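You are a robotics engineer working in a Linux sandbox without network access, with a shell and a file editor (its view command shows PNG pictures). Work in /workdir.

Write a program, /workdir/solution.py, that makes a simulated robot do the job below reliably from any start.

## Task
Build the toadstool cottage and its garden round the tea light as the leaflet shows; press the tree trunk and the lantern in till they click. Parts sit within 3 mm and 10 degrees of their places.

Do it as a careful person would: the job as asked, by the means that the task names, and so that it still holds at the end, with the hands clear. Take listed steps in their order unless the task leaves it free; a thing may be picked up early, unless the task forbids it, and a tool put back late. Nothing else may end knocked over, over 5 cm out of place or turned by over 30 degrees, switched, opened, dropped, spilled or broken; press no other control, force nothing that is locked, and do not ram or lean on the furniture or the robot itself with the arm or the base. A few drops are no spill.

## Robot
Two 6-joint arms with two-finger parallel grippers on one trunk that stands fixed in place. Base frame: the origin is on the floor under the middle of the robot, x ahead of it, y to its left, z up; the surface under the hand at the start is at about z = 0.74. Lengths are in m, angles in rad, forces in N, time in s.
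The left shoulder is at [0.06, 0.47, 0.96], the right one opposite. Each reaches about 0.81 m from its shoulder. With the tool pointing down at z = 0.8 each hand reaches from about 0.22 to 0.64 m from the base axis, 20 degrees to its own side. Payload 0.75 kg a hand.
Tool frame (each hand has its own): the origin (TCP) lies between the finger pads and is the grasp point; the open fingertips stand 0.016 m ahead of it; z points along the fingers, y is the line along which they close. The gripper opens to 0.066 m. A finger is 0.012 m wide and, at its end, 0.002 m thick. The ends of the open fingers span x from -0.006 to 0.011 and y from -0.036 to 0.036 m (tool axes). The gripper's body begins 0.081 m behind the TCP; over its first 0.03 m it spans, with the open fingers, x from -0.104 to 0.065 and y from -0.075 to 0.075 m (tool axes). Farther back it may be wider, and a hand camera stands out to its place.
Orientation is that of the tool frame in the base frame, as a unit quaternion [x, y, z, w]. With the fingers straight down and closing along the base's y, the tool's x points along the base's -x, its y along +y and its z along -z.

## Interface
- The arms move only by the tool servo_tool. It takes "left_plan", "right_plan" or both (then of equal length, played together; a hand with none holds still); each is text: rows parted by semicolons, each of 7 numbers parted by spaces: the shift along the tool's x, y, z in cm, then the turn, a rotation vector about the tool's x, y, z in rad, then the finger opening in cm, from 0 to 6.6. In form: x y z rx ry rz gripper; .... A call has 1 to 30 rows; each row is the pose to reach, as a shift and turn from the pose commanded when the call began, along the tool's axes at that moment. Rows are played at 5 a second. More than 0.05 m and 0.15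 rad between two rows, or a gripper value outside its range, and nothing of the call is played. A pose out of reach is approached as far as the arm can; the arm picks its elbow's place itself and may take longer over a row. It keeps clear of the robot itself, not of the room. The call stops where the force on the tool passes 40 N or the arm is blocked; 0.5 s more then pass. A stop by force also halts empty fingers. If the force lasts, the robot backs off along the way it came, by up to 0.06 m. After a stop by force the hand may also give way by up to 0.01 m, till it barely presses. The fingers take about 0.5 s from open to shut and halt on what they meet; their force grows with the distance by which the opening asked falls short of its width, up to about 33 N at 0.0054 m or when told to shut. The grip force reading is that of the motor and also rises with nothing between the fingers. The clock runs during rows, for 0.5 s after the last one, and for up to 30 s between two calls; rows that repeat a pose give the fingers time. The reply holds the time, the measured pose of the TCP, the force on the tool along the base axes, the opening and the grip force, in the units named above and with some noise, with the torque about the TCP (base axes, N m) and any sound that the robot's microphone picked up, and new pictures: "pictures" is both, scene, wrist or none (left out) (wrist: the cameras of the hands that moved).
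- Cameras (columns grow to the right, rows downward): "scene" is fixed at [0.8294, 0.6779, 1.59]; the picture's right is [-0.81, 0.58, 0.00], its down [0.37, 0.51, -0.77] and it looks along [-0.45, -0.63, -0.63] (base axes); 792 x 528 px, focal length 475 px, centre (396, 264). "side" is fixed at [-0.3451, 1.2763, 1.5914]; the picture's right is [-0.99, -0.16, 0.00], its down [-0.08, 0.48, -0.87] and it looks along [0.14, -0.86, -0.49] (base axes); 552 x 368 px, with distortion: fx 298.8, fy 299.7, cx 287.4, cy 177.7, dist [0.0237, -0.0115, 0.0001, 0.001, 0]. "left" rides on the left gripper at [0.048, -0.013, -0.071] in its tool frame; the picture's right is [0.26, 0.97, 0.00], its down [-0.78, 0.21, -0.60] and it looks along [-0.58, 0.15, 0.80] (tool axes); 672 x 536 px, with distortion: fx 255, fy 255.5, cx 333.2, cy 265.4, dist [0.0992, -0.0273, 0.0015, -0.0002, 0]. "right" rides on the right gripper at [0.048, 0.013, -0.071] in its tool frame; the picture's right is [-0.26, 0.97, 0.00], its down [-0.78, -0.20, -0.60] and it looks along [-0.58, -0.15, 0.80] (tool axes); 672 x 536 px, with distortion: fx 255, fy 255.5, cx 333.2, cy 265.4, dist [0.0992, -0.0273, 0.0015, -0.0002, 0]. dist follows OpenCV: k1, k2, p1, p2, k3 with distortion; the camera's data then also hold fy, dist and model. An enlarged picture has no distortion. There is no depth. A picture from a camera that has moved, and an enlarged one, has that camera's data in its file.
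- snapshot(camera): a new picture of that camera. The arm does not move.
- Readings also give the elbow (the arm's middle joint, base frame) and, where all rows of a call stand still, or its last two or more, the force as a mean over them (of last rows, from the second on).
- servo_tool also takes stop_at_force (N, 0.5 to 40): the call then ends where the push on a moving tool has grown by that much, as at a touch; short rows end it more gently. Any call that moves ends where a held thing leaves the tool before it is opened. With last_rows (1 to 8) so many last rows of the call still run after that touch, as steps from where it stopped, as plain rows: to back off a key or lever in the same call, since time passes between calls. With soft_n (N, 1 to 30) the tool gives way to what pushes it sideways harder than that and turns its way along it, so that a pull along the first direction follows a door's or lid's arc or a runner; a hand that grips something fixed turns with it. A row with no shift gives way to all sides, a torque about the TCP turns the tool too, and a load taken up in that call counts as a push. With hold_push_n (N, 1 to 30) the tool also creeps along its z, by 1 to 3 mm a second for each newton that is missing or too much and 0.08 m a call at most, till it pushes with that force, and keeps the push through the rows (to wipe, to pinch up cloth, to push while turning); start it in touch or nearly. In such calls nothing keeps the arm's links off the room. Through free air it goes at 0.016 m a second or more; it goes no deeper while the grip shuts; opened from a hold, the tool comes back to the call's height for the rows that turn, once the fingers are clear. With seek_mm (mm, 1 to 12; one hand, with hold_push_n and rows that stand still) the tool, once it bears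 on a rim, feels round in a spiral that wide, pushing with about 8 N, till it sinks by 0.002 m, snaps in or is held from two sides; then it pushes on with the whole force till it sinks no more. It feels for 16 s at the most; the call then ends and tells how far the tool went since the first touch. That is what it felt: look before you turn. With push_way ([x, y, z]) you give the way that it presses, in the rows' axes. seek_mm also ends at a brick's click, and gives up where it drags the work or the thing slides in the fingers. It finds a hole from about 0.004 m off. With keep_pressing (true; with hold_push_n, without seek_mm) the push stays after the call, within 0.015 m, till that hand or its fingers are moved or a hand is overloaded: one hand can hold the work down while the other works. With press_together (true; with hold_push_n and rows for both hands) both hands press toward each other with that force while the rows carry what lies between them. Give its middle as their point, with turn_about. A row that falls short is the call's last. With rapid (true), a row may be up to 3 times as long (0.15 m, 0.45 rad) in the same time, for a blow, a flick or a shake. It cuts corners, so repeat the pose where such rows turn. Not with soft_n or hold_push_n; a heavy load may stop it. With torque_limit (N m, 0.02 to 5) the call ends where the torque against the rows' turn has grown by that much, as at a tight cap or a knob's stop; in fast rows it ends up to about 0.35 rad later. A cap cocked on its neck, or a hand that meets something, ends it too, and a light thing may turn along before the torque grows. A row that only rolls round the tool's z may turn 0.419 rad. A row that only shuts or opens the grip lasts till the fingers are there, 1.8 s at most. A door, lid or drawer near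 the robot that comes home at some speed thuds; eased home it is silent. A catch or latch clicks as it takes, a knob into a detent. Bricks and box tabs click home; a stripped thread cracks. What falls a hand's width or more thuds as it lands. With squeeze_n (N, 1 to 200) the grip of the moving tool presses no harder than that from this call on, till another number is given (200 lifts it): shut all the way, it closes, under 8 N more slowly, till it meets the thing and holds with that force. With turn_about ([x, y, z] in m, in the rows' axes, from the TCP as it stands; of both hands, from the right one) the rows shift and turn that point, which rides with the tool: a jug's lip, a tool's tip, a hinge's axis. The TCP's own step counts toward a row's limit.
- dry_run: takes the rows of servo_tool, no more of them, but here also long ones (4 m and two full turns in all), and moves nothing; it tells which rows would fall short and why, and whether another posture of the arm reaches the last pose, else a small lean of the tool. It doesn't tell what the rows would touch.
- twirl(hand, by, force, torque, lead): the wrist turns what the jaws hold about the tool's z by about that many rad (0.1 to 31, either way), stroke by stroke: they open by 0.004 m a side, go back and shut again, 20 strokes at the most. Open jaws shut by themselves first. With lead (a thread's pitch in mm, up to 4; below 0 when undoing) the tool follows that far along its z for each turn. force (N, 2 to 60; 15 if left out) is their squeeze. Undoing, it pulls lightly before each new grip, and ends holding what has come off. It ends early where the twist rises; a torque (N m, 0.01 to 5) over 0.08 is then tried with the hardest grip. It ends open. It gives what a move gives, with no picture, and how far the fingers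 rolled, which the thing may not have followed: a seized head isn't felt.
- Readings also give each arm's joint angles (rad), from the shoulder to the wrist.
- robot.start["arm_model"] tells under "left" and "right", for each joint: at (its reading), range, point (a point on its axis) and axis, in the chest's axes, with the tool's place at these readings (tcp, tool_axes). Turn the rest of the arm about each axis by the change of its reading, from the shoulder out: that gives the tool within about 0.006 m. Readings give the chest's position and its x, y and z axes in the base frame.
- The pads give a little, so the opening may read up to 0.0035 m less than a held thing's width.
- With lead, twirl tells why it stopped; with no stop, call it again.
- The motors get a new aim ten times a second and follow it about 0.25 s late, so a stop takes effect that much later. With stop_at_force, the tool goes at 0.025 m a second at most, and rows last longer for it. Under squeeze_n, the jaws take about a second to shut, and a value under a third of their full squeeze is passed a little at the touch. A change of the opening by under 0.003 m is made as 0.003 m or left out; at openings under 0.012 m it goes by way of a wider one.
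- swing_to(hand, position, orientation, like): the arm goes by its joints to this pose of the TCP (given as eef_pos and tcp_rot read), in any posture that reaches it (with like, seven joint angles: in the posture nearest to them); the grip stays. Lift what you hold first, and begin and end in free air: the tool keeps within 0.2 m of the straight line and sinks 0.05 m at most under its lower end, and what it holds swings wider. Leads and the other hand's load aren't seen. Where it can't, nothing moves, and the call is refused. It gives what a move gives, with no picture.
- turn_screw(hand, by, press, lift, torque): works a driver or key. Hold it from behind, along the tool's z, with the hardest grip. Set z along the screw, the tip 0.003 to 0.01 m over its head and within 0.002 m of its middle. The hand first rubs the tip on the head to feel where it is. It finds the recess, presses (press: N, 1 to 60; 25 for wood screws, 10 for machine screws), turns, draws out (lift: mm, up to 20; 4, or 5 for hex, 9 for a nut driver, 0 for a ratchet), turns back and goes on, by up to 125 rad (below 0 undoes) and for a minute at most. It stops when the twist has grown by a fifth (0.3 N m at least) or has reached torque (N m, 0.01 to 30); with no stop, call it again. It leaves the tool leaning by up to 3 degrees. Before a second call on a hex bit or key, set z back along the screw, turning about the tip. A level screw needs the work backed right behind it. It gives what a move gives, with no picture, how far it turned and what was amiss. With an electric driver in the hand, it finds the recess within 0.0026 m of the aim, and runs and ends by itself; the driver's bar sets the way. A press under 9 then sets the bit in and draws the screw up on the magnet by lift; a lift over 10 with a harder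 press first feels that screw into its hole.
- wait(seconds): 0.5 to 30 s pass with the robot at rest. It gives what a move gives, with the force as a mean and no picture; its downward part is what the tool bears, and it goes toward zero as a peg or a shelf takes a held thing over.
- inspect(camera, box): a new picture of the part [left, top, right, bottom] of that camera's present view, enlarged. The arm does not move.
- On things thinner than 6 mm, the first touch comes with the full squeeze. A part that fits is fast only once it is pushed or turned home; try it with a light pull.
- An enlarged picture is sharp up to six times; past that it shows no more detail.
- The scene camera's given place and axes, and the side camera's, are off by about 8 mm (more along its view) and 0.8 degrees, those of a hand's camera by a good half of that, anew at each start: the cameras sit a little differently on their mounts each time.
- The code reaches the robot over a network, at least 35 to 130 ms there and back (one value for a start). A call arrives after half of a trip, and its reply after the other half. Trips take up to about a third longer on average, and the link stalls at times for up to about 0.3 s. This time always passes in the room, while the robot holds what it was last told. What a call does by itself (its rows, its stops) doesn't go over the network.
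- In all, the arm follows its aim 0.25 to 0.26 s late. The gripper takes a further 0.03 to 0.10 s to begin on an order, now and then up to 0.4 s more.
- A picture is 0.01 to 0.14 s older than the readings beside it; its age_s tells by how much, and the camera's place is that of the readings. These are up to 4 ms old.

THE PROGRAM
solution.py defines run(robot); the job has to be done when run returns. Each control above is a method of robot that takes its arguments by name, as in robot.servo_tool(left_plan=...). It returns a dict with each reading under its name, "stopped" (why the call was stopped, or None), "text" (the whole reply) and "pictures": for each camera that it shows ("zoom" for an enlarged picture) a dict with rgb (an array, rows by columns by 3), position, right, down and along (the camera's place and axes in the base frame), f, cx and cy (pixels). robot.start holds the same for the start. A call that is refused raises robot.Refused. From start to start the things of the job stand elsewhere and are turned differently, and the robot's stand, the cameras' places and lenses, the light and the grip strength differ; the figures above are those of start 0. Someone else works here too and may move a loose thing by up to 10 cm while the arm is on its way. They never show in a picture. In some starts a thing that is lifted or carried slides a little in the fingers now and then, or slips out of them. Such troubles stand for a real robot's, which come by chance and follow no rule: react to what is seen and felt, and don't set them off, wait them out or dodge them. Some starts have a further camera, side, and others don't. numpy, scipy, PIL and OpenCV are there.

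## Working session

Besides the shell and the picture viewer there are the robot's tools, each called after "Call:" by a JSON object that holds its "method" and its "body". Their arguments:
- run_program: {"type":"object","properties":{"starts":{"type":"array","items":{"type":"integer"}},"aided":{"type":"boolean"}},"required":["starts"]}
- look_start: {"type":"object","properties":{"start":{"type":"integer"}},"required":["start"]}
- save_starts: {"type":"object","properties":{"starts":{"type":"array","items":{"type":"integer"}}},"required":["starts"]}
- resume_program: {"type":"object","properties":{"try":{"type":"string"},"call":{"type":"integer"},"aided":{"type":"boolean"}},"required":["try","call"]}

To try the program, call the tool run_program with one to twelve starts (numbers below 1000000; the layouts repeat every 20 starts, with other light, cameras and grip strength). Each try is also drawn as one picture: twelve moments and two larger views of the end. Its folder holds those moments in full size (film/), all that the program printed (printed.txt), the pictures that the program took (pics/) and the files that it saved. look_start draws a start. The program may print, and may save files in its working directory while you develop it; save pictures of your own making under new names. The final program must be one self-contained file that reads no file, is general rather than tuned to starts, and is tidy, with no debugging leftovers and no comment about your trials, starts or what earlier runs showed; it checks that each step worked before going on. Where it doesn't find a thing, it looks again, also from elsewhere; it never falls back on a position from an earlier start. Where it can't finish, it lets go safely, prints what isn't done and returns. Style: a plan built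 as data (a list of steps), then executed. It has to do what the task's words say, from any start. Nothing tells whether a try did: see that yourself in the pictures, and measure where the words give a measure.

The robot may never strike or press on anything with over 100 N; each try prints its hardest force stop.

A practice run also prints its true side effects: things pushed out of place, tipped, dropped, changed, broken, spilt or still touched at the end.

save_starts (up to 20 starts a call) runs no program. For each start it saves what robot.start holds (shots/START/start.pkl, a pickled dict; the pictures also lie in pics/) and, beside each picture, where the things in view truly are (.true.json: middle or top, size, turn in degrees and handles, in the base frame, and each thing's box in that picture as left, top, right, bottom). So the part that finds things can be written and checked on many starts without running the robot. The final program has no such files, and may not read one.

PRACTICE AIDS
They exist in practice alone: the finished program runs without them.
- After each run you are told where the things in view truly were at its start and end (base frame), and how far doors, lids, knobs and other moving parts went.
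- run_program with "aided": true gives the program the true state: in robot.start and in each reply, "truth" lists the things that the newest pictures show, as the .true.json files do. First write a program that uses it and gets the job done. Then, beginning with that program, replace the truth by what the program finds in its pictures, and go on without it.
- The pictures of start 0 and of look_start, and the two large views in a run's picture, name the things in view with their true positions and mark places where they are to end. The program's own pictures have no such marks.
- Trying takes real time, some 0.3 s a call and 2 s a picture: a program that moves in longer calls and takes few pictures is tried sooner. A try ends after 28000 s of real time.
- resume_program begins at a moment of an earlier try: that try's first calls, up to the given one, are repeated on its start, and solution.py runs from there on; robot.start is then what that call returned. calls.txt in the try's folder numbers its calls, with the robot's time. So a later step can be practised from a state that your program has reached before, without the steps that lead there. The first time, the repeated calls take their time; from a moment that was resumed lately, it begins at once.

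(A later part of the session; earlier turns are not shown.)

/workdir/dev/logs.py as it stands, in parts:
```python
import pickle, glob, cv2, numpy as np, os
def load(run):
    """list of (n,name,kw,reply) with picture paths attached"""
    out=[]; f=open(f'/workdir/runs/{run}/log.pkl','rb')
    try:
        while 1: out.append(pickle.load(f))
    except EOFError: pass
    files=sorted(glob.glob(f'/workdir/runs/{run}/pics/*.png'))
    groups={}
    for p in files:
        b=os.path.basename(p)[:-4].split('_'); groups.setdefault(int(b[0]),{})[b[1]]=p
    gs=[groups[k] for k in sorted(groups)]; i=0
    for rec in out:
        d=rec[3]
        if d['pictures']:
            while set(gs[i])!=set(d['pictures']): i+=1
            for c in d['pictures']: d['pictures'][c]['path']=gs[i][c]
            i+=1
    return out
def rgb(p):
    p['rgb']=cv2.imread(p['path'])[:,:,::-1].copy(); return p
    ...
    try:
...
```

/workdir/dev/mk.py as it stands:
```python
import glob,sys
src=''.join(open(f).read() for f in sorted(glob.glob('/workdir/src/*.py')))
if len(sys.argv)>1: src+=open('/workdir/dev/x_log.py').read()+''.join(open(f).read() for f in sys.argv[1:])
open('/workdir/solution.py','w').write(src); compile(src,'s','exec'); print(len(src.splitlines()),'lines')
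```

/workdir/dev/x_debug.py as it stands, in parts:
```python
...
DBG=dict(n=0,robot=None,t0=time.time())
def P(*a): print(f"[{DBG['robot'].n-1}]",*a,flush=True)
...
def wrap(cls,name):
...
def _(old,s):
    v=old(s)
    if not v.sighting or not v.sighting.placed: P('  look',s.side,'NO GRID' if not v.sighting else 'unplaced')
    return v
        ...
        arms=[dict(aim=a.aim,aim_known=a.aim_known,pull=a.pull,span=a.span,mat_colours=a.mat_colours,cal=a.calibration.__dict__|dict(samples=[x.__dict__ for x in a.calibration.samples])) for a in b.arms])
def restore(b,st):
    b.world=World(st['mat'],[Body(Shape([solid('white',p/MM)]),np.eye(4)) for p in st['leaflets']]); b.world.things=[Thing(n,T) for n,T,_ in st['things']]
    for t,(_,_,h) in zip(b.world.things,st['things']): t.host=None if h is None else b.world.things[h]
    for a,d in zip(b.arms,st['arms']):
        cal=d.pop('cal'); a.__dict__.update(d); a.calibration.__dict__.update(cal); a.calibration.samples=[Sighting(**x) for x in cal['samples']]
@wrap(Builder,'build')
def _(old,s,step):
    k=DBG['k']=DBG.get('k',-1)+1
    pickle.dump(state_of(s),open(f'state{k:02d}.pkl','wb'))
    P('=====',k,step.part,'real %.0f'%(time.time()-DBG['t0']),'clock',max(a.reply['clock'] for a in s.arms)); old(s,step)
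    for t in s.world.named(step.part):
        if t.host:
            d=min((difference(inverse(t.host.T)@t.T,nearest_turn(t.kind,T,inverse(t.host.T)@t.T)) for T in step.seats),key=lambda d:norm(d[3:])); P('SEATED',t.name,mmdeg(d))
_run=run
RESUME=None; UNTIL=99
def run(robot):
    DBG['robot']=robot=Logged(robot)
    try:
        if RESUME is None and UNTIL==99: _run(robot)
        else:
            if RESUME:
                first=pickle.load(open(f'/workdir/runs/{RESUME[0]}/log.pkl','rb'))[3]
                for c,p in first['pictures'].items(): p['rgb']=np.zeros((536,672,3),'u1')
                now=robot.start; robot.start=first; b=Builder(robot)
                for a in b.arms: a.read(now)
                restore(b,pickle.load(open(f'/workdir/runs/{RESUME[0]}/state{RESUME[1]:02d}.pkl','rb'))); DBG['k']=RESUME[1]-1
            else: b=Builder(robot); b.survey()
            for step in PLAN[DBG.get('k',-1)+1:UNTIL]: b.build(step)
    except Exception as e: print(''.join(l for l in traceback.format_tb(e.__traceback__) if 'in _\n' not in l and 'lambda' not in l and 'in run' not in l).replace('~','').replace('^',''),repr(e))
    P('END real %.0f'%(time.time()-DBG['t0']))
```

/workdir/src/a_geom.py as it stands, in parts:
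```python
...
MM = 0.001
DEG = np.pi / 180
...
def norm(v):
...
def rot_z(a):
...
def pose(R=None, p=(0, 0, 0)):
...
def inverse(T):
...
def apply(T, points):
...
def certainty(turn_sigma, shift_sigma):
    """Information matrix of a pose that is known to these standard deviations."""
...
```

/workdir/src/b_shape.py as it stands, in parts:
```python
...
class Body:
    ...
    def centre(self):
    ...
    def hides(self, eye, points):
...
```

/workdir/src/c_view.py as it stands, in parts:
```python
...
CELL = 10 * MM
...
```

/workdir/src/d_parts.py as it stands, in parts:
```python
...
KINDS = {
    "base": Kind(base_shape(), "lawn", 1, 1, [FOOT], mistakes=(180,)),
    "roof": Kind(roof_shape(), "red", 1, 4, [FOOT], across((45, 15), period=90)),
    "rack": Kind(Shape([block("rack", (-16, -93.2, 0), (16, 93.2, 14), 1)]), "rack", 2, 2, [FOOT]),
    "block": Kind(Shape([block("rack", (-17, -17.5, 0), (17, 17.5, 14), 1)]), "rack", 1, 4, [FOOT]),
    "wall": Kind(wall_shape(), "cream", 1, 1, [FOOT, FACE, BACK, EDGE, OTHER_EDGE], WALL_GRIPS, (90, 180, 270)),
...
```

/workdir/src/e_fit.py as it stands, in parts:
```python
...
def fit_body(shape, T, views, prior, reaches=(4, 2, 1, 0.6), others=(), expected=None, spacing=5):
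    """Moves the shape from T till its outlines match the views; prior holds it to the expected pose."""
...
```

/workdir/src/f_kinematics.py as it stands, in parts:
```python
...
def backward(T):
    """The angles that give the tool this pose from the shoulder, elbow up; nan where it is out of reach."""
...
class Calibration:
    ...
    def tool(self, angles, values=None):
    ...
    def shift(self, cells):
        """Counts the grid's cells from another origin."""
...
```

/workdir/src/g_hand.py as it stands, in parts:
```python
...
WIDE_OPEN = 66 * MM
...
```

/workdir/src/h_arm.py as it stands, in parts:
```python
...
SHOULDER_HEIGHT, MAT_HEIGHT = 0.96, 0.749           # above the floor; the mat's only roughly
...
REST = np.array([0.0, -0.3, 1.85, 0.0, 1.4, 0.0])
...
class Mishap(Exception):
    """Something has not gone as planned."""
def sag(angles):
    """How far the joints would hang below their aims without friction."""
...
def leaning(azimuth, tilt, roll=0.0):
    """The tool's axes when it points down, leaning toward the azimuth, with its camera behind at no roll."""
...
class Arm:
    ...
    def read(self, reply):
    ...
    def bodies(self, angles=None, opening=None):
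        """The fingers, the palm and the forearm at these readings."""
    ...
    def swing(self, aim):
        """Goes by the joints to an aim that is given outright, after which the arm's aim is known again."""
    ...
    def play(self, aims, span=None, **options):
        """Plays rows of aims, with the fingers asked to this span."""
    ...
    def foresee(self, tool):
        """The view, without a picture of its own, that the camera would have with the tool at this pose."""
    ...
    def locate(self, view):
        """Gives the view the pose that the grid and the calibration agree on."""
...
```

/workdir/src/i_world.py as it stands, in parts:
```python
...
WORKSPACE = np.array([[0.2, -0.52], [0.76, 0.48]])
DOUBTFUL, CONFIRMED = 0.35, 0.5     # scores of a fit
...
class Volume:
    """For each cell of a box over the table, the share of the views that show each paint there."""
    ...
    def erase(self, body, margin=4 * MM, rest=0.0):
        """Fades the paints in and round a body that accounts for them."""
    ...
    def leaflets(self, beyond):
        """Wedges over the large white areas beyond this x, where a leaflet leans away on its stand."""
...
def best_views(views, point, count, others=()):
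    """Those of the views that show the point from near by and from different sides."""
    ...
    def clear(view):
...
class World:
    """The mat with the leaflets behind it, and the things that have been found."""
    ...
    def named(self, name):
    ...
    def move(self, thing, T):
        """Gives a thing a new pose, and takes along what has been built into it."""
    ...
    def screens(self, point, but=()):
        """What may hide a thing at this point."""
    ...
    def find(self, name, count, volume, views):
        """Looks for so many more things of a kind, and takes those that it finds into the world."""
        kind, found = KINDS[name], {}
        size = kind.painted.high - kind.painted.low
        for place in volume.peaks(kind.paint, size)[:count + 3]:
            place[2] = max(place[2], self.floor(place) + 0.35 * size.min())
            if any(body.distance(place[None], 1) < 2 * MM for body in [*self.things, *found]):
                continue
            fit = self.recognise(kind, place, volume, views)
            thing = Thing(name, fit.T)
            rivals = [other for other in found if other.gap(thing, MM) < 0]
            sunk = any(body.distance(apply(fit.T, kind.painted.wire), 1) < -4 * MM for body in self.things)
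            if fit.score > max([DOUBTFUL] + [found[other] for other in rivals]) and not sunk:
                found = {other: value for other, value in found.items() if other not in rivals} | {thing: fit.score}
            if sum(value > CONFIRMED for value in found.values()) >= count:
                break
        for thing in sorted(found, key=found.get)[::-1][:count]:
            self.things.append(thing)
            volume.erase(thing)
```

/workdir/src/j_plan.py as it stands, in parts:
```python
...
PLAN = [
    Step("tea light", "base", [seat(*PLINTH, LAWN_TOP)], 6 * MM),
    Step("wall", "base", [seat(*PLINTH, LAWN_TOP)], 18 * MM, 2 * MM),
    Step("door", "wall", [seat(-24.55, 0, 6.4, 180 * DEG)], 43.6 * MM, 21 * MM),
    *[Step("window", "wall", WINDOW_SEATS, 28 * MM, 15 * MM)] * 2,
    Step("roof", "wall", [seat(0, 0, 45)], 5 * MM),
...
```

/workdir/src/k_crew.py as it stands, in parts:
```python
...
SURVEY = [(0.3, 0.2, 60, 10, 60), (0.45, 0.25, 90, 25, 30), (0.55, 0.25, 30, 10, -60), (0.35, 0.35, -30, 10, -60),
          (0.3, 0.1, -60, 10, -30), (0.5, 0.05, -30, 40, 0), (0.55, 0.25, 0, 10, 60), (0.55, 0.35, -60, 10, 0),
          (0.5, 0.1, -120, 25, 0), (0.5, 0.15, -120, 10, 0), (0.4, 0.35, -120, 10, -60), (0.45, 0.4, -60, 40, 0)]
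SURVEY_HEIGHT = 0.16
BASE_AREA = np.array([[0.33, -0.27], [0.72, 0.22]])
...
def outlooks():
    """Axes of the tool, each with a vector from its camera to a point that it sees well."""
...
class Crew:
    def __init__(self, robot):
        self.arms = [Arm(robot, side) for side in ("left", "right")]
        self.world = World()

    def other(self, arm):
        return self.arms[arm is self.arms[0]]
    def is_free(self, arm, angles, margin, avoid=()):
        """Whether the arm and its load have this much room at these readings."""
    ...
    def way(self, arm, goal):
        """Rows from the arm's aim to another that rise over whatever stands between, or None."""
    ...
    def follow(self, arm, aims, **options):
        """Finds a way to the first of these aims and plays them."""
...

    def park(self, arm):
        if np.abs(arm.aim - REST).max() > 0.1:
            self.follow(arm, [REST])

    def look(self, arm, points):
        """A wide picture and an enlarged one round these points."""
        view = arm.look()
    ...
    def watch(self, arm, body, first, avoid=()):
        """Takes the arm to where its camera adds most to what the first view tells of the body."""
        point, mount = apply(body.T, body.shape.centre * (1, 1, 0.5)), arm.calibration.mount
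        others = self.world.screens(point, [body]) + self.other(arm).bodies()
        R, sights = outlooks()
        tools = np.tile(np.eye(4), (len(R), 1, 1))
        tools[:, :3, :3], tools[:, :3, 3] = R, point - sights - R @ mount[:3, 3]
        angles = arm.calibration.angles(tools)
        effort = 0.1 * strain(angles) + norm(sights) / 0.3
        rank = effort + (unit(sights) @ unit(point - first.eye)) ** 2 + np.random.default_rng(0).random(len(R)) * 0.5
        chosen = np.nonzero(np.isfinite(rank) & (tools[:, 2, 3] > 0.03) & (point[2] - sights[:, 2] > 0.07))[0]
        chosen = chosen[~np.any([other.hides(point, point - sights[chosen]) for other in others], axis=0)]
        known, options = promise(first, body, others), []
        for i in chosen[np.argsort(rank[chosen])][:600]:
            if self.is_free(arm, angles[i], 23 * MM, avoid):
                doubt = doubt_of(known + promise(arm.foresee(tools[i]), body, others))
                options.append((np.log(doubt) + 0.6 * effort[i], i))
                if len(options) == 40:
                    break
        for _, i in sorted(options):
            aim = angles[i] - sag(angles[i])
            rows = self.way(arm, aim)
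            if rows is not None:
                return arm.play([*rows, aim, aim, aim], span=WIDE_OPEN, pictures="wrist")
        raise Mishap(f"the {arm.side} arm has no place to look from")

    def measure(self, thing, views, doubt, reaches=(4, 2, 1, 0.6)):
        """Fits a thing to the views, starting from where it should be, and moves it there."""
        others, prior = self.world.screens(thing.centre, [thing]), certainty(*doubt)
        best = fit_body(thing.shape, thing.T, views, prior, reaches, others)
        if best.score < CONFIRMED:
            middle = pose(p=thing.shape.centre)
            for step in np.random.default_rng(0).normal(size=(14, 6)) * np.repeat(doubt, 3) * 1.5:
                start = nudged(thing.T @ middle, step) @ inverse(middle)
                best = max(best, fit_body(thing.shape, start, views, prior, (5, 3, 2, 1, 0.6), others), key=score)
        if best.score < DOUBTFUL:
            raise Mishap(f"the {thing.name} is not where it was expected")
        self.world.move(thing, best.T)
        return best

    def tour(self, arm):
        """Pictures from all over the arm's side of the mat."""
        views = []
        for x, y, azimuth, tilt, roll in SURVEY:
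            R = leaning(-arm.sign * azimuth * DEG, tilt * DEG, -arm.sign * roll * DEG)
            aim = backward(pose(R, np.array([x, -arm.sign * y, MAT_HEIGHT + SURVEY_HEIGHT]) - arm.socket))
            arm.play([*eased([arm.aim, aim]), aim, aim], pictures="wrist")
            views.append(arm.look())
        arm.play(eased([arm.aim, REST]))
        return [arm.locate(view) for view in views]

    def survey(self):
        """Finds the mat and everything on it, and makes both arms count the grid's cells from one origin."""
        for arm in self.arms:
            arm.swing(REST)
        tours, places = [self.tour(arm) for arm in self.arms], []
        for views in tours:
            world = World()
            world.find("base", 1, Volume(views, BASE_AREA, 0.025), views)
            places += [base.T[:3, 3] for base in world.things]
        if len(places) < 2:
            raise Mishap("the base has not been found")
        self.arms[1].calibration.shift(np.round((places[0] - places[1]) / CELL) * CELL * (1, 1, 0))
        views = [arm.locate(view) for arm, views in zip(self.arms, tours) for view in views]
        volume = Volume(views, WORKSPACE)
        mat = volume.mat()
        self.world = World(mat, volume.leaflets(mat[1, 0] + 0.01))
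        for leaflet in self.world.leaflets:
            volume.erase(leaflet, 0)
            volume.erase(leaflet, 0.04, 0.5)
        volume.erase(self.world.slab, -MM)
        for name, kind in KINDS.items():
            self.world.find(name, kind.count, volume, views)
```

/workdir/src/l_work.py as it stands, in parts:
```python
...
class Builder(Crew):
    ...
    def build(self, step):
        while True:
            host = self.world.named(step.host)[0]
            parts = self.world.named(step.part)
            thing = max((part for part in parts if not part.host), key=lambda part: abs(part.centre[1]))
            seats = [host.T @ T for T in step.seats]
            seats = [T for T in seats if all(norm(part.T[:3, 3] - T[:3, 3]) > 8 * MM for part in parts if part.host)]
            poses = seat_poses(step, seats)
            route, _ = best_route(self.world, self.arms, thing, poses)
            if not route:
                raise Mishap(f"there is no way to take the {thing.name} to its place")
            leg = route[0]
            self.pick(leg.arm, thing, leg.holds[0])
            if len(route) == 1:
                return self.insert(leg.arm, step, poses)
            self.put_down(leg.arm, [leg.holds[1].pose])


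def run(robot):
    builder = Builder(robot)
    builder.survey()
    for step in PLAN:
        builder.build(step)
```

Call:
{"method": "run_program", "body": {"starts": [8]}}

```text
start 8: the program ran to its end; ended at 116 s after 30 calls; force stops 0; side effects: none; picture: runs/015_start8/film.png
truly, at the start (base frame, m): electric tea light middle [0.384, -0.14, 0.764], turned 39.0 degrees; cottage wall middle [0.455, 0.165, 0.774], turned -82.0 degrees; brown door panel middle [0.379, 0.243, 0.767], turned -165.0 degrees; blue window panel middle [0.309, 0.225, 0.759], turned 67.0 degrees; blue window panel middle [0.338, 0.166, 0.759], turned 176.0 degrees; red toadstool roof middle [0.35, -0.227, 0.774], turned -101.0 degrees; white roof spot middle [0.6, 0.202, 0.75], turned 163.0 degrees; white roof spot middle [0.443, 0.331, 0.759], turned 176.0 degrees; white roof spot middle [0.578, 0.116, 0.759], turned 141.0 degrees; white roof spot middle [0.587, 0.274, 0.75], turned -147.0 degrees; large tree tier middle [0.268, 0.089, 0.757], turned -105.0 degrees; medium tree tier middle [0.6, -0.29, 0.752], turned 152.0 degrees; small tree tier middle [0.45, 0.255, 0.761], turned -90.0 degrees; white fence middle [0.545, -0.165, 0.771], turned -90.0 degrees; white fence middle [0.545, -0.24, 0.771], turned -90.0 degrees; tree trunk middle [0.545, -0.3, 0.788], turned -90.0 degrees
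truly, at the end (base frame, m): electric tea light middle [0.386, -0.074, 0.764], turned 39.0 degrees; cottage wall middle [0.455, 0.165, 0.774], turned -82.0 degrees; brown door panel middle [0.379, 0.243, 0.767], turned -165.0 degrees; blue window panel middle [0.309, 0.225, 0.759], turned 67.0 degrees; blue window panel middle [0.338, 0.166, 0.759], turned 176.0 degrees; red toadstool roof middle [0.35, -0.227, 0.774], turned -101.0 degrees; white roof spot middle [0.6, 0.202, 0.75], turned 163.0 degrees; white roof spot middle [0.443, 0.331, 0.759], turned 176.0 degrees; white roof spot middle [0.578, 0.116, 0.759], turned 141.0 degrees; white roof spot middle [0.587, 0.274, 0.75], turned -147.0 degrees; large tree tier middle [0.268, 0.089, 0.757], turned -105.0 degrees; medium tree tier middle [0.6, -0.29, 0.752], turned 152.0 degrees; small tree tier middle [0.45, 0.255, 0.761], turned -90.0 degrees; white fence middle [0.545, -0.165, 0.771], turned -90.0 degrees; white fence middle [0.545, -0.24, 0.771], turned -90.0 degrees; tree trunk middle [0.545, -0.3, 0.788], turned -90.0 degrees
[4]   look left unplaced
[5]   look left unplaced
[6]   look left unplaced
[17]   look right unplaced
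[18]   look right unplaced
[19]   look right unplaced
[20]   look right unplaced
[21]   look right unplaced
[28] ===== 0 tea light real 90 clock 88.4
[28] PICK tea light right [ 388.92 -130.04   15.5 ] tilt 23 w 30.0 open 41.0 q [ 0.64  0.62  1.72  0.51  0.77 -1.58]
[30]   m1 tea light FAILED
  File "solution.py", line 1880, in build
    self.pick(leg.arm, thing, leg.holds[0])
    
  File "solution.py", line 1775, in pick
    self.measure(thing, views, (3 * DEG, 1.5 * MM))
    
  File "solution.py", line 1702, in measure
    raise Mishap(f"the {thing.name} is not where it was expected")
 Mishap('the tea light is not where it was expected')
[30] END real 112
```

```bash
cd /workdir && python - <<'E'
p='/workdir/src/k_crew.py'; s=open(p).read()
s=s[:s.index("    def tour(")]+'''    def tour(self, arm):
        """Pictures from all over the arm's side of the mat; every later tour takes them from somewhat different places."""
        views = []
        for entry in SURVEY:
            x, y, azimuth, tilt, roll = entry + self.random.uniform(-1, 1, 5) * (0.03, 0.04, 25, 5, 20) * (self.surveys > 0)
            R = leaning(-arm.sign * azimuth * DEG, tilt * DEG, -arm.sign * roll * DEG)
            aims = [backward(pose(R, np.array([x, -arm.sign * y, MAT_HEIGHT + SURVEY_HEIGHT + rise]) - arm.socket)) for rise in (0, 0.03, 0.06)]
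            for aim in aims:
                rows = self.way(arm, aim) if np.isfinite(aim).all() and self.is_free(arm, aim + sag(aim), 22 * MM) else None
                if rows is not None:
                    arm.play([*rows, aim, aim], span=WIDE_OPEN, pictures="wrist")
                    views.append(arm.look())
                    break
        self.park(arm)
        return [arm.locate(view) for view in views]

    def agree_on_origin(self, tours):
        """Makes both arms count the grid's cells from one origin, by where each of them sees the base."""
        worlds = World(), World()
        for world, views in zip(worlds, tours):
            world.find("base", 1, Volume(views, BASE_AREA, 0.025), views)
            if not world.things:
                raise Mishap("the base has not been found")
        apart = worlds[0].things[0].T[:3, 3] - worlds[1].things[0].T[:3, 3]
        self.arms[1].calibration.shift(np.round(apart / CELL) * CELL * (1, 1, 0))
        for view in tours[1]:
            self.arms[1].locate(view)

    def survey(self):
        """Looks over the whole mat, and brings the world up to date."""
        tours = [self.tour(arm) for arm in self.arms]
        self.surveys += 1
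        if not self.world.things:
            self.agree_on_origin(tours)
        views = tours[0] + tours[1]
        volume = Volume(views, WORKSPACE)
        if not self.world.things:
            mat = volume.mat()
            self.world = World(mat, volume.leaflets(mat[1, 0] + 0.01))
        self.world.update(volume, views)
'''
s=s.replace('''        self.world = World()

''','''        self.world, self.surveys = World(), 0
        self.random = np.random.default_rng(0)

''',1)
s=s.replace("np.random.default_rng(0).random(len(R))","self.random.random(len(R))").replace("np.random.default_rng(0).normal(size=(14, 6))","self.random.normal(size=(14, 6))")
s=s.replace('''    def park(self, arm):
        if np.abs(arm.aim - REST).max() > 0.1:
            self.follow(arm, [REST])
''','''    def park(self, arm):
        if np.abs(arm.aim - REST).max() > 0.1 and (arm.aim_known or self.surveys):
            self.follow(arm, [REST])
        if not arm.aim_known:
            arm.swing(REST)
''')
open(p,'w').write(s)

p='/workdir/src/i_world.py'; s=open(p).read()
s+='''
    def built_on(self, thing):
        """The thing and all that it carries."""
        return [thing] + [part for other in self.things if other.host is thing for part in self.built_on(other)]

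    def confirm(self, thing, views):
        """Whether the views show a thing about where it should be; it is moved to where they show it."""
        others = self.screens(thing.centre, [thing])
        views = best_views(views, thing.centre, 7, [other for other in others if other not in self.built_on(thing)])
        fit = fit_body(thing.shape, thing.T, views, certainty(3 * DEG, 2 * MM), (4, 2.5, 1.5, 0.8), others)
        if fit.score > DOUBTFUL:
            self.move(thing, fit.T)
        return fit.score > DOUBTFUL

    def update(self, volume, views):
        """Keeps the things that the views show at their places, and looks for all the others."""
        for leaflet in self.leaflets:
            volume.erase(leaflet, 0)
            volume.erase(leaflet, 0.04, 0.5)
        volume.erase(self.slab, -MM)
        for thing in [thing for thing in self.things if not thing.host and not self.confirm(thing, views)]:
            group, kept = self.built_on(thing), self.things
            self.things = [other for other in kept if other not in group]
            if len(group) > 1:
                found = self.find(thing.name, 1, volume, views)
                self.things = kept
                if not found:
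                    raise Mishap(f"the {thing.name} has not been found again")
                self.move(thing, found[0].T)
        for thing in self.things:
            volume.erase(thing)
        for name, kind in KINDS.items():
            if len(self.named(name)) < kind.count:
                self.find(name, kind.count - len(self.named(name)), volume, views)
'''
s=s.replace('''        for thing in sorted(found, key=found.get)[::-1][:count]:
            self.things.append(thing)
            volume.erase(thing)
''','''        things = sorted(found, key=found.get)[::-1][:count]
        self.things = self.things + things
        for thing in things:
            volume.erase(thing)
        return things
''')
open(p,'w').write(s)

p='/workdir/src/l_work.py'; s=open(p).read()
s=s[:s.index("def run(robot):")].rstrip()+'''

    def recover(self):
        """Gets both hands empty and clear."""
        for arm in self.arms:
            if arm.held:
                raise RuntimeError("held")
        for arm in sorted(self.arms, key=lambda arm: -arm.tool[2, 3]):
            self.park(arm)

    def work(self, plan):
        for step in plan:
            for attempt in range(4):
                try:
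                    if attempt or not self.world.things:
                        self.recover()
                        self.survey()
                    self.build(step)
                    break
                except Mishap as mishap:
                    print(f"{step.part}: {mishap}")
            else:
                return


def run(robot):
    Builder(robot).work(PLAN)
'''
s=s.replace('''            thing = max((part for part in parts if not part.host), key=lambda part: abs(part.centre[1]))
''','''            thing = max((part for part in parts if not part.host), key=lambda part: abs(part.centre[1]), default=None)
            if thing is None:
                raise Mishap(f"no {step.part} has been found")
''')
open(p,'w').write(s)

p='/workdir/dev/x_debug.py'; s=open(p).read()
s=s.replace('''    k=DBG['k']=DBG.get('k',-1)+1
''','''    k=sum(t.host is not None for t in s.world.things)
''')
s=s.replace("; DBG['k']=RESUME[1]-1","; b.surveys=1").replace("            else: b=Builder(robot); b.survey()\n            for step in PLAN[DBG.get('k',-1)+1:UNTIL]: b.build(step)","            else: b=Builder(robot)\n            b.work(PLAN[RESUME[1] if RESUME else 0:UNTIL])")
s=s.replace("_run=run\n","""@wrap(World,'update')
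def _(old,s,*a):
    T0={t:t.T for t in s.things}; old(s,*a)
    P('SURVEY new:',[(t.name,np.round(t.centre*1e3).tolist()) for t in s.things if t not in T0] if T0 else len(s.things),'lack',[k for k in KINDS if len(s.named(k))<KINDS[k].count],'moved',[(t.name,round(norm(t.T[:3,3]-T0[t][:3,3])*1e3,1)) for t in s.things if t in T0 and norm(t.T[:3,3]-T0[t][:3,3])>1.5e-3])
_run=run
""")
s=s.replace("""    if not v.sighting or not v.sighting.placed: P(""","""    if len(s.calibration.samples)>11 and (not v.sighting or not v.sighting.placed): P(""")
s=s.replace("    P('END real %.0f'%(time.time()-DBG['t0']))","    P('END real %.0f'%(time.time()-DBG['t0']))\n    print(' '*1500)")
open(p,'w').write(s)
E
dev/py dev/mk.py dev/x_debug.py
```

```text
2072 lines
```

Call:
{"method": "run_program", "body": {"starts": [8]}}

```text
start 8: the program ran to its end; ended at 285 s after 121 calls; force stops 0; side effects: cottage door is still touched; picture: runs/016_start8/film.png
truly, at the start (base frame, m): electric tea light middle [0.384, -0.14, 0.764], turned 39.0 degrees; cottage wall middle [0.455, 0.165, 0.774], turned -82.0 degrees; brown door panel middle [0.379, 0.243, 0.767], turned -165.0 degrees; blue window panel middle [0.309, 0.225, 0.759], turned 67.0 degrees; blue window panel middle [0.338, 0.166, 0.759], turned 176.0 degrees; red toadstool roof middle [0.35, -0.227, 0.774], turned -101.0 degrees; white roof spot middle [0.6, 0.202, 0.75], turned 163.0 degrees; white roof spot middle [0.443, 0.331, 0.759], turned 176.0 degrees; white roof spot middle [0.578, 0.116, 0.759], turned 141.0 degrees; white roof spot middle [0.587, 0.274, 0.75], turned -147.0 degrees; large tree tier middle [0.268, 0.089, 0.757], turned -105.0 degrees; medium tree tier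 middle [0.6, -0.29, 0.752], turned 152.0 degrees; small tree tier middle [0.45, 0.255, 0.761], turned -90.0 degrees; white fence middle [0.545, -0.165, 0.771], turned -90.0 degrees; white fence middle [0.545, -0.24, 0.771], turned -90.0 degrees; tree trunk middle [0.545, -0.3, 0.788], turned -90.0 degrees
truly, at the end (base frame, m): electric tea light middle [0.488, 0.024, 0.785], turned 0.0 degrees; cottage wall middle [0.487, 0.024, 0.794], turned -90.0 degrees; brown door panel middle [0.462, 0.025, 0.843], turned -90.0 degrees; blue window panel middle [0.309, 0.225, 0.759], turned 67.0 degrees; blue window panel middle [0.338, 0.166, 0.759], turned 176.0 degrees; red toadstool roof middle [0.35, -0.227, 0.774], turned -101.0 degrees; white roof spot middle [0.6, 0.202, 0.75], turned 163.0 degrees; white roof spot middle [0.443, 0.331, 0.759], turned 176.0 degrees; white roof spot middle [0.578, 0.116, 0.759], turned 141.0 degrees; white roof spot middle [0.587, 0.274, 0.75], turned -148.0 degrees; large tree tier middle [0.268, 0.089, 0.757], turned -105.0 degrees; medium tree tier middle [0.6, -0.29, 0.752], turned 152.0 degrees; small tree tier middle [0.45, 0.255, 0.761], turned -90.0 degrees; white fence middle [0.545, -0.165, 0.771], turned -90.0 degrees; white fence middle [0.545, -0.24, 0.771], turned -90.0 degrees; tree trunk middle [0.545, -0.3, 0.788], turned -90.0 degrees
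 -0.4)deg doubt 0.07
[115]   correct left d(  0.9   0.4  -1.5)mm ( -0.0  -0.0  -0.0)deg
[116]   slide left [  0.24   0.17 -13.59] short [-0.12  0.84 -1.19] F [1.3 0.  1.1] lag [-0.68 -1.48 -3.12 -1.66 -0.11  3.08]
[117]   m35 door s=0.94 n=266 d( -0.2  -0.1  -0.2)mm ( -0.1   0.5  -0.2)deg doubt 0.24
[118]   fingers left span 0.0 opening 13.3 grip 16.4
[119]   slide left [ 0.  0. 35.] short [-0.75 -0.84  0.65] F [ 0.1 -0.2 -2.5] lag [ -0.81 -30.71 -10.97  -0.63   2.26  -1.57]
[120]   m36 door s=0.93 n=211 d( -0.1  -0.1   0.5)mm (  1.6   0.6  -0.1)deg doubt 0.29
[120]   grip vs plan d(  0.0  -0.6   0.8)mm (  1.7  -0.5   0.2)deg pad in thing [ 0.28  0.11 32.25]
[120] PLACE door [467.24  33.53  26.52] tilt 15 drop 0 open 26.0 q [-0.76  0.89  0.97 -0.25  1.09  0.85]
door: the right arm has no place to look from
  File "solution.py", line 1946, in work
    self.recover()
    
  File "solution.py", line 1937, in recover
    raise RuntimeError("held")
 RuntimeError('held')
[121] END real 298
```

```bash
cd /workdir && cat > dev/off.py <<'E'
"""an offline Builder from a saved state"""
from lib import *
_dbg=open('/workdir/dev/x_debug.py').read(); exec(_dbg[_dbg.index('def restore('):_dbg.index("@wrap(Builder,'build')")])
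def offline(run,k,call=None):
    L=logs.load(run); st=L[0][3]
    for p in st['pictures'].values(): logs.rgb(p)
    class R: start=st
    b=Builder(R); restore(b,pickle.load(open(f'/workdir/runs/{run}/state{k:02d}.pkl','rb'))); b.surveys=1
    for a in b.arms:
        a.angles=a.aim.copy()
        if call: a.read(L[call][3]); a.aim=a.angles-sag(a.angles)
        def play(aims,span=None,a=a,**k): print(a.side,len(aims),'rows',aims[-1], a.calibration.tool(aims[-1])[:3,3]); a.aim=aims[-1]; a.angles=a.aim+sag(a.aim)
        a.play=play
    return b
E
cat > /tmp/f.py <<'E'
from off import *
b=offline('016_start8',2,121); arm,o=b.arms; th=b.world.named('door')[0]; th.T=pose(rot_z(np.pi),[.4672,.0335,.077]); arm.held=th; arm.grip=inverse(arm.tool)@th.T
print(o.angles,arm.tool[:3,3],o.tool[:3,3], b.is_free(o,o.angles,0.022))
body=th; point=apply(body.T, body.shape.centre * (1, 1, 0.5)); R,sights=outlooks(); mount=o.calibration.mount
others = b.world.screens(point, [body]) + arm.bodies()
for x in others: print(getattr(x,'name','hand'),x.hides(point,point-sights).mean())
cnt=[0,0]; old=b.is_free
def f(*a):
    r=old(*a); cnt[int(r)]+=1; return r
b.is_free=f
try: b.watch(o,th,arm.foresee(arm.tool))
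finally: print(cnt)
E
dev/py /tmp/f.py 2>&1 | tail -22; grep -E "correct|slide|SEATED|=====" runs/016_start8/printed.txt | cut -c1-150
```

```text
[ 0.01 -0.29  1.86 -0.    1.39  0.01] [0.47 0.03 0.12] [ 0.37 -0.46  0.32] True
base 0.0
wall 0.00582010582010582
tea light 0.0
hand 0.0010582010582010583
hand 0.035449735449735446
hand 0.035449735449735446
hand 0.09312169312169312
hand 0.005423280423280424
right 23 rows [ 0.7   0.52  1.98  2.01  0.75 -0.88] [ 0.39 -0.04  0.13]
[615, 59]
[28] ===== 0 tea light real 89 clock 88.3
[33]   slide right [ -0.09  -0.06 -29.78] short [-0.26  0.69  0.12] F [-0.5  0.   1.6] lag [-1.46 -3.4  -2.98  2.9  -1.81 -0.88]
[36]   slide right [ 0.  0. 35.] short [-0.48 -0.93 -0.53] F [ 0.5  0.2 -3.2] lag [ -3.02 -31.83 -12.89   2.36   2.89   0.74]
[43]   correct right d(  0.9   1.8  -1.1)mm ( -0.0  -0.0  -0.0)deg
[47]   correct right d(  0.3  -0.8  -2.3)mm ( -0.0  -0.0  -0.0)deg
[51]   correct right d(  0.4  -0.2  -0.1)mm ( -0.0  -0.0  -0.0)deg
[55]   slide right [ 0.   -0.   -5.92] short [-0.85 -0.15 -0.65] F [-0.8 -0.1  2.3] lag [-0.95 -9.84 -2.63  1.32 -3.92 -3.05]
[59]   slide right [ 0. -0. -4.] short [-0.11 -0.44 -1.32] F [-2.1 -0.4  5.1] lag [-0.59 -9.8   1.48 -0.74 -7.72 -2.39]
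[64]   slide right [-0.    0.02 25.  ] short [-0.17  0.56 -1.33] F [ 0.9  0.5 -2.8] lag [  0.06 -48.19  -1.54   3.36  -9.46   0.5 ]
[67] SEATED tea light d(  0.7  -0.0   0.3)mm ( -0.1  -0.0  -0.0)deg
[67] ===== 1 wall real 177 clock 173.2
[74]   slide left [  0.34   0.39 -47.44] short [ 1.07  1.23 -0.04] F [-1.  -0.5  1.7] lag [ 2.31 -6.71  0.15  5.25 -5.68  0.54]
[77]   slide left [ 0.  0. 35.] short [-0.62  0.17 -0.05] F [ 1.  -0.3 -2.9] lag [ -0.5  -33.29 -15.17  -2.11   6.9    0.76]
[84]   correct left d( -0.1  -0.5  -1.6)mm ( -0.0  -0.0  -0.0)deg
[88]   correct left d( -0.1  -0.6  -1.0)mm ( -0.0   0.0  -0.0)deg
[92]   correct left d(  0.3   0.5  -1.0)mm ( -0.0   0.0  -0.0)deg
[96]   slide left [-0.    0.   -7.23] short [0.37 0.26 0.66] F [ 0.8 -2.1  1. ] lag [-0.63 -8.17 -3.31  3.51 -4.32 -1.47]
[100]   slide left [ -0.     0.01 -16.  ] short [-0.52  0.07 -6.2 ] F [-4.   3.9  8.3] lag [ -0.01  -1.21   4.02   2.56 -19.1   -2.38]
[105]   slide left [ 0.01 -0.01 25.  ] short [-0.71  0.74 -2.35] F [ 0.6 -1.6 -2.8] lag [ -1.14 -38.8  -19.62   4.3    7.74  -2.54]
[108] SEATED wall d( -0.3  -0.6   0.2)mm ( -0.1   0.4  -0.1)deg
[108] ===== 2 door real 261 clock 243.2
[115]   correct left d(  0.9   0.4  -1.5)mm ( -0.0  -0.0  -0.0)deg
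[116]   slide left [  0.24   0.17 -13.59] short [-0.12  0.84 -1.19] F [1.3 0.  1.1] lag [-0.68 -1.48 -3.12 -1.66 -0.11  3.08]
[119]   slide left [ 0.  0. 35.] short [-0.75 -0.84  0.65] F [ 0.1 -0.2 -2.5] lag [ -0.81 -30.71 -10.97  -0.63   2.26  -1.57]
```

```bash
cd /workdir && wc -l src/*.py dev/*.py && cat src/a_geom.py src/b_shape.py
```

```text
    92 src/a_geom.py
   185 src/b_shape.py
   163 src/c_view.py
   157 src/d_parts.py
   147 src/e_fit.py
   172 src/f_kinematics.py
    26 src/g_hand.py
   192 src/h_arm.py
   236 src/i_world.py
   233 src/j_plan.py
   181 src/k_crew.py
   173 src/l_work.py
    23 dev/aims.py
    41 dev/colstats.py
    21 dev/cover.py
    63 dev/dims.py
    27 dev/dims2.py
    20 dev/fingers.py
    64 dev/lib.py
    16 dev/locshots.py
    27 dev/logs.py
     4 dev/mk.py
    17 dev/mont.py
     7 dev/ms.py
    14 dev/off.py
    14 dev/rm.py
    21 dev/showv.py
    23 dev/t_cal.py
    32 dev/t_find.py
    20 dev/t_fit.py
    25 dev/t_plan.py
    11 dev/tile.py
    70 dev/x_common.py
    98 dev/x_debug.py
    95 dev/x_grid.py
    17 dev/x_log.py
  2727 total
from dataclasses import dataclass, replace
from functools import cache, cached_property

import cv2
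import numpy as np
from scipy import ndimage
from scipy.spatial import ConvexHull
from scipy.spatial.transform import Rotation

MM = 0.001
DEG = np.pi / 180
UP = np.array([0.0, 0.0, 1.0])


# ---------------------------------------------------------------- rigid motions

def norm(v):
    return np.linalg.norm(v, axis=-1)


def unit(v):
    v = np.asarray(v, float)
    return v / np.maximum(norm(v), 1e-12)[..., None]


def turn(vector):
    return cv2.Rodrigues(np.asarray(vector, float))[0]


def turn_vector(R):
    return Rotation.from_matrix(R).as_rotvec()


def angle_between(a, b):
    return np.arccos(np.clip(np.sum(unit(a) * unit(b), axis=-1), -1, 1))


def rot_x(a):
    return turn([a, 0, 0])


def rot_y(a):
    return turn([0, a, 0])


def rot_z(a):
    return turn([0, 0, a])


def shortest_turn(a, b):
    """The least rotation that takes direction a to direction b."""
    axis = np.cross(a, b)
    if norm(axis) < 1e-9:
        axis = np.cross(a, [0.6, 0.48, 0.64])
    return turn(unit(axis) * angle_between(a, b))


def pose(R=None, p=(0, 0, 0)):
    T = np.eye(4)
    if R is not None:
        T[:3, :3] = R
    T[:3, 3] = p
    return T


def inverse(T):
    return pose(T[:3, :3].T, -T[:3, :3].T @ T[:3, 3])


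def apply(T, points):
    return np.asarray(points) @ T[:3, :3].T + T[:3, 3]


def shifted(T, shift):
    return pose(T[:3, :3], T[:3, 3] + shift)


def nudged(T, step):
    """T turned about its own origin by step[:3] and shifted by step[3:], both in world axes."""
    return pose(turn(step[:3]) @ T[:3, :3], T[:3, 3] + step[3:])


def difference(T, T0):
    """The step that nudges T0 to T."""
    return np.r_[turn_vector(T[:3, :3] @ T0[:3, :3].T), T[:3, 3] - T0[:3, 3]]


def certainty(turn_sigma, shift_sigma):
    """Information matrix of a pose that is known to these standard deviations."""
    return np.diag(np.r_[np.ones(3) / np.square(turn_sigma), np.ones(3) / np.square(shift_sigma)])


# ---------------------------------------------------------------- shapes: unions of convex pieces

@dataclass
class Piece:
    colour: str
    points: np.ndarray
    normals: np.ndarray = None      # of the planes that bound it; a flat mark has none
    facing: np.ndarray = None       # a flat mark shows only to this side

    def moved(self, R=None, p=(0, 0, 0)):
        R = np.eye(3) if R is None else R
        return Piece(self.colour, self.points @ R.T + p,
                     *(None if v is None else v @ R.T for v in (self.normals, self.facing)))


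def circle(count):
    a = np.arange(count) * 2 * np.pi / count
    return np.c_[np.cos(a), np.sin(a)]


def hull_normals(points):
    normals = ConvexHull(points).equations[:, :3]
    return normals[np.unique(np.round(normals, 2) + 0.0, axis=0, return_index=True)[1]]


def rounded(corners, steps=3):
    """A profile from corners (radius, height, fillet), each fillet replaced by a curve."""
    c = np.array(corners, float)
    around = np.vstack([[0, c[0, 1]], c[:, :2], [0, c[-1, 1]]])
    out = []
    for before, corner, after, fillet in zip(around, around[1:], around[2:], c[:, 2]):
        a, b = corner + unit(before - corner) * fillet, corner + unit(after - corner) * fillet
        for t in np.linspace(0, 1, steps + 1) if fillet else [0]:
            weights = np.array([(1 - t) ** 2, 1.414 * t * (1 - t), t * t])
            out.append(weights @ [a, corner, b] / weights.sum())
    return np.array(out)


def lathe(colour, corners, stretch=0, count=40):
    """A convex body of revolution about z; stretch draws its two halves apart along y."""
    def spin(profile, n):
        ring = circle(n)
        points = np.vstack([np.c_[ring * r, np.full(n, z)] for r, z in profile])
        return np.vstack([points + [0, stretch, 0], points - [0, stretch, 0]]) if stretch else points
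    profile = rounded(corners)
    return Piece(colour, spin(profile, count), hull_normals(spin(rounded(corners, 1), 12 + 8 * (profile[:, 0].max() > 20))))


def block(colour, low, high, fillet=0.0):
    """A box with rounded edges."""
    signs = np.array([[x, y, z] for x in (-1, 1) for y in (-1, 1) for z in (-1, 1)])
    ball = unit([[x, y, z] for x in (0, 0.5, 1) for y in (0, 0.5, 1) for z in (0, 0.5, 1) if max(x, y, z) == 1])
    middle, half = (np.add(low, high)) / 2, np.abs(np.subtract(high, low)) / 2
    corner = half - fillet + (ball * fillet if fillet else np.zeros((1, 3)))
    sides = [v for v in np.ndindex(3, 3, 3) if 0 < np.abs(np.subtract(v, 1)).sum() <= (2 if fillet else 1)]
    return Piece(colour, middle + (signs[:, None] * corner).reshape(-1, 3), unit(np.subtract(sides, 1)))


def solid(colour, points):
    points = np.array(points, float)
    return Piece(colour, points, hull_normals(points))


def mark(colour, outline):
    """A flat convex mark in the plane z = 0 that faces up."""
    return Piece(colour, np.c_[outline, np.zeros(len(outline))], facing=UP)


def disc(colour, radius):
    return mark(colour, circle(24) * radius)


class Shape:
    """A rigid thing, given by pieces in millimetres and kept in metres."""

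    def __init__(self, pieces):
        self.pieces = pieces
        self.colours = np.array([p.colour for p in pieces])
        self.points = np.vstack([p.points for p in pieces]) * MM
        self.bounds = np.cumsum([0] + [len(p.points) for p in pieces])
        self.solids = np.array([i for i, p in enumerate(pieces) if p.normals is not None])
        bodies = [pieces[i] for i in self.solids]
        self.normals = np.vstack([p.normals for p in bodies])
        self.offsets = np.concatenate([(p.points @ p.normals.T).max(0) for p in bodies]) * MM
        self.first_plane = np.cumsum([0] + [len(p.normals) for p in bodies])[:-1]
        self.low, self.high = self.points.min(0), self.points.max(0)
        self.centre = (self.low + self.high) / 2
        self.radius = norm(self.points - self.centre).max()

    @cached_property
    def wire(self):
        """Points along the edges of the solid pieces, a few millimetres apart."""
        lines = []
        for piece in (self.pieces[i] for i in self.solids):
            corners = piece.points[ConvexHull(piece.points).simplices]
            a, b = corners.reshape(-1, 3), np.roll(corners, 1, axis=1).reshape(-1, 3)
            counts = (norm(b - a) // 2).astype(int) + 1
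            share = (np.arange(counts.sum()) - np.repeat(np.cumsum(counts) - counts, counts)) / np.repeat(counts, counts)
            lines.append(np.repeat(a, counts, axis=0) + np.repeat(b - a, counts, axis=0) * share[:, None])
        points = np.vstack(lines)
        return points[np.unique(np.round(points / 2).astype(int) @ [1, 1000, 1000000], return_index=True)[1]] * MM

    def distance(self, points):
        """A lower bound of each point's distance from the shape, negative inside."""
        return np.maximum.reduceat(points @ self.normals.T - self.offsets, self.first_plane, axis=1).min(1)

    def entries(self, eye, points):
        """For each ray from the eye through a point and each solid piece: where it enters (1 at the point), or inf."""
        slope = ((points - eye) @ self.normals.T).astype(np.float32)
        slope[slope == 0] = 1e-12
        t = (self.offsets - self.normals @ eye).astype(np.float32) / slope
        enter = np.maximum.reduceat(np.where(slope < 0, t, 0), self.first_plane, axis=1)
        leave = np.minimum.reduceat(np.where(slope > 0, t, np.inf), self.first_plane, axis=1)
        return np.where(enter < leave, enter, np.inf)

    def outline(self, T, spacing):
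        """Points on the visible outlines of the pieces; T is the shape's pose in the camera's frame.

        Gives the points and the outward normals of their planes of sight, both in the shape's frame, and their pieces.
        """
        seen = apply(T, self.points)
        flat = (seen[:, :2] / np.maximum(seen[:, 2:], 1e-3)).astype(np.float32)
        eye = inverse(T)[:3, 3]
        first, second, share, owner = [], [], [], []
        for i, piece in enumerate(self.pieces):
            lo, hi = self.bounds[i:i + 2]
            if piece.facing is not None and piece.facing @ unit(eye - self.points[lo]) < 0.25:
                continue
            a = lo + cv2.convexHull(flat[lo:hi] * 1000, returnPoints=False)[:, 0]
            b = np.roll(a, -1)
            ends = np.cumsum(norm(flat[b] - flat[a]))
            count = int(np.clip(ends[-1] / spacing, 8, 160))
            along = (np.arange(count) + 0.5) / count * ends[-1]
            k = np.minimum(np.searchsorted(ends, along), len(a) - 1)
            first.append(a[k])
            second.append(b[k])
            share.append(1 - (ends[k] - along) / np.maximum(norm(flat[b[k]] - flat[a[k]]), 1e-9))
            owner.append(np.full(count, i))
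        first, second, share, owner = map(np.concatenate, (first, second, share, owner))
        edge = self.points[second] - self.points[first]
        points = self.points[first] + edge * share[:, None]
        outward = unit(np.cross(edge, points - eye))
        entry = self.entries(eye, points + outward * 0.4 * MM)
        entry[owner[:, None] == self.solids] = np.inf
        nearest = entry.min(1)
        beside = np.where(np.isfinite(nearest), self.solids[entry.argmin(1)], -1)
        is_mark = ~np.isin(owner, self.solids)
        hidden = (nearest - 1) * norm(points - eye) < np.where(is_mark, -4 * MM, -0.5 * MM)
        keep = ~hidden & ((beside < 0) | (self.colours[beside] != self.colours[owner]))
        return points[keep], outward[keep], owner[keep]


class Body:
    """A shape at a pose in the world."""

    def __init__(self, shape, T):
        self.shape, self.T = shape, T

    @property
    def centre(self):
        return apply(self.T, self.shape.centre)

    def distance(self, points, limit):
        """The least distance of these points from the body, up to the limit."""
        points = (points - self.T[:3, 3]) @ self.T[:3, :3]
        points = points[((points > self.shape.low - limit) & (points < self.shape.high + limit)).all(1)]
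        return min(self.shape.distance(points).min(), limit) if len(points) else limit

    def gap(self, other, limit):
        """The room between two bodies, up to the limit; negative where they overlap."""
        if norm(self.centre - other.centre) > self.shape.radius + other.shape.radius + limit:
            return limit
        return min(self.distance(apply(other.T, other.shape.wire), limit), other.distance(apply(self.T, self.shape.points), limit))

    def hides(self, eye, points):
        rays = points - eye
        t = np.clip(np.sum((self.centre - eye) * rays, 1) / np.sum(rays * rays, 1), 0, 1)
        near = norm(eye + rays * t[:, None] - self.centre) < self.shape.radius
        if near.any():
            back = inverse(self.T)
            entry = self.shape.entries(apply(back, eye), apply(back, points[near])).min(1)
            near[near] = (entry - 1) * norm(rays[near]) < -1.0 * MM
        return near
```

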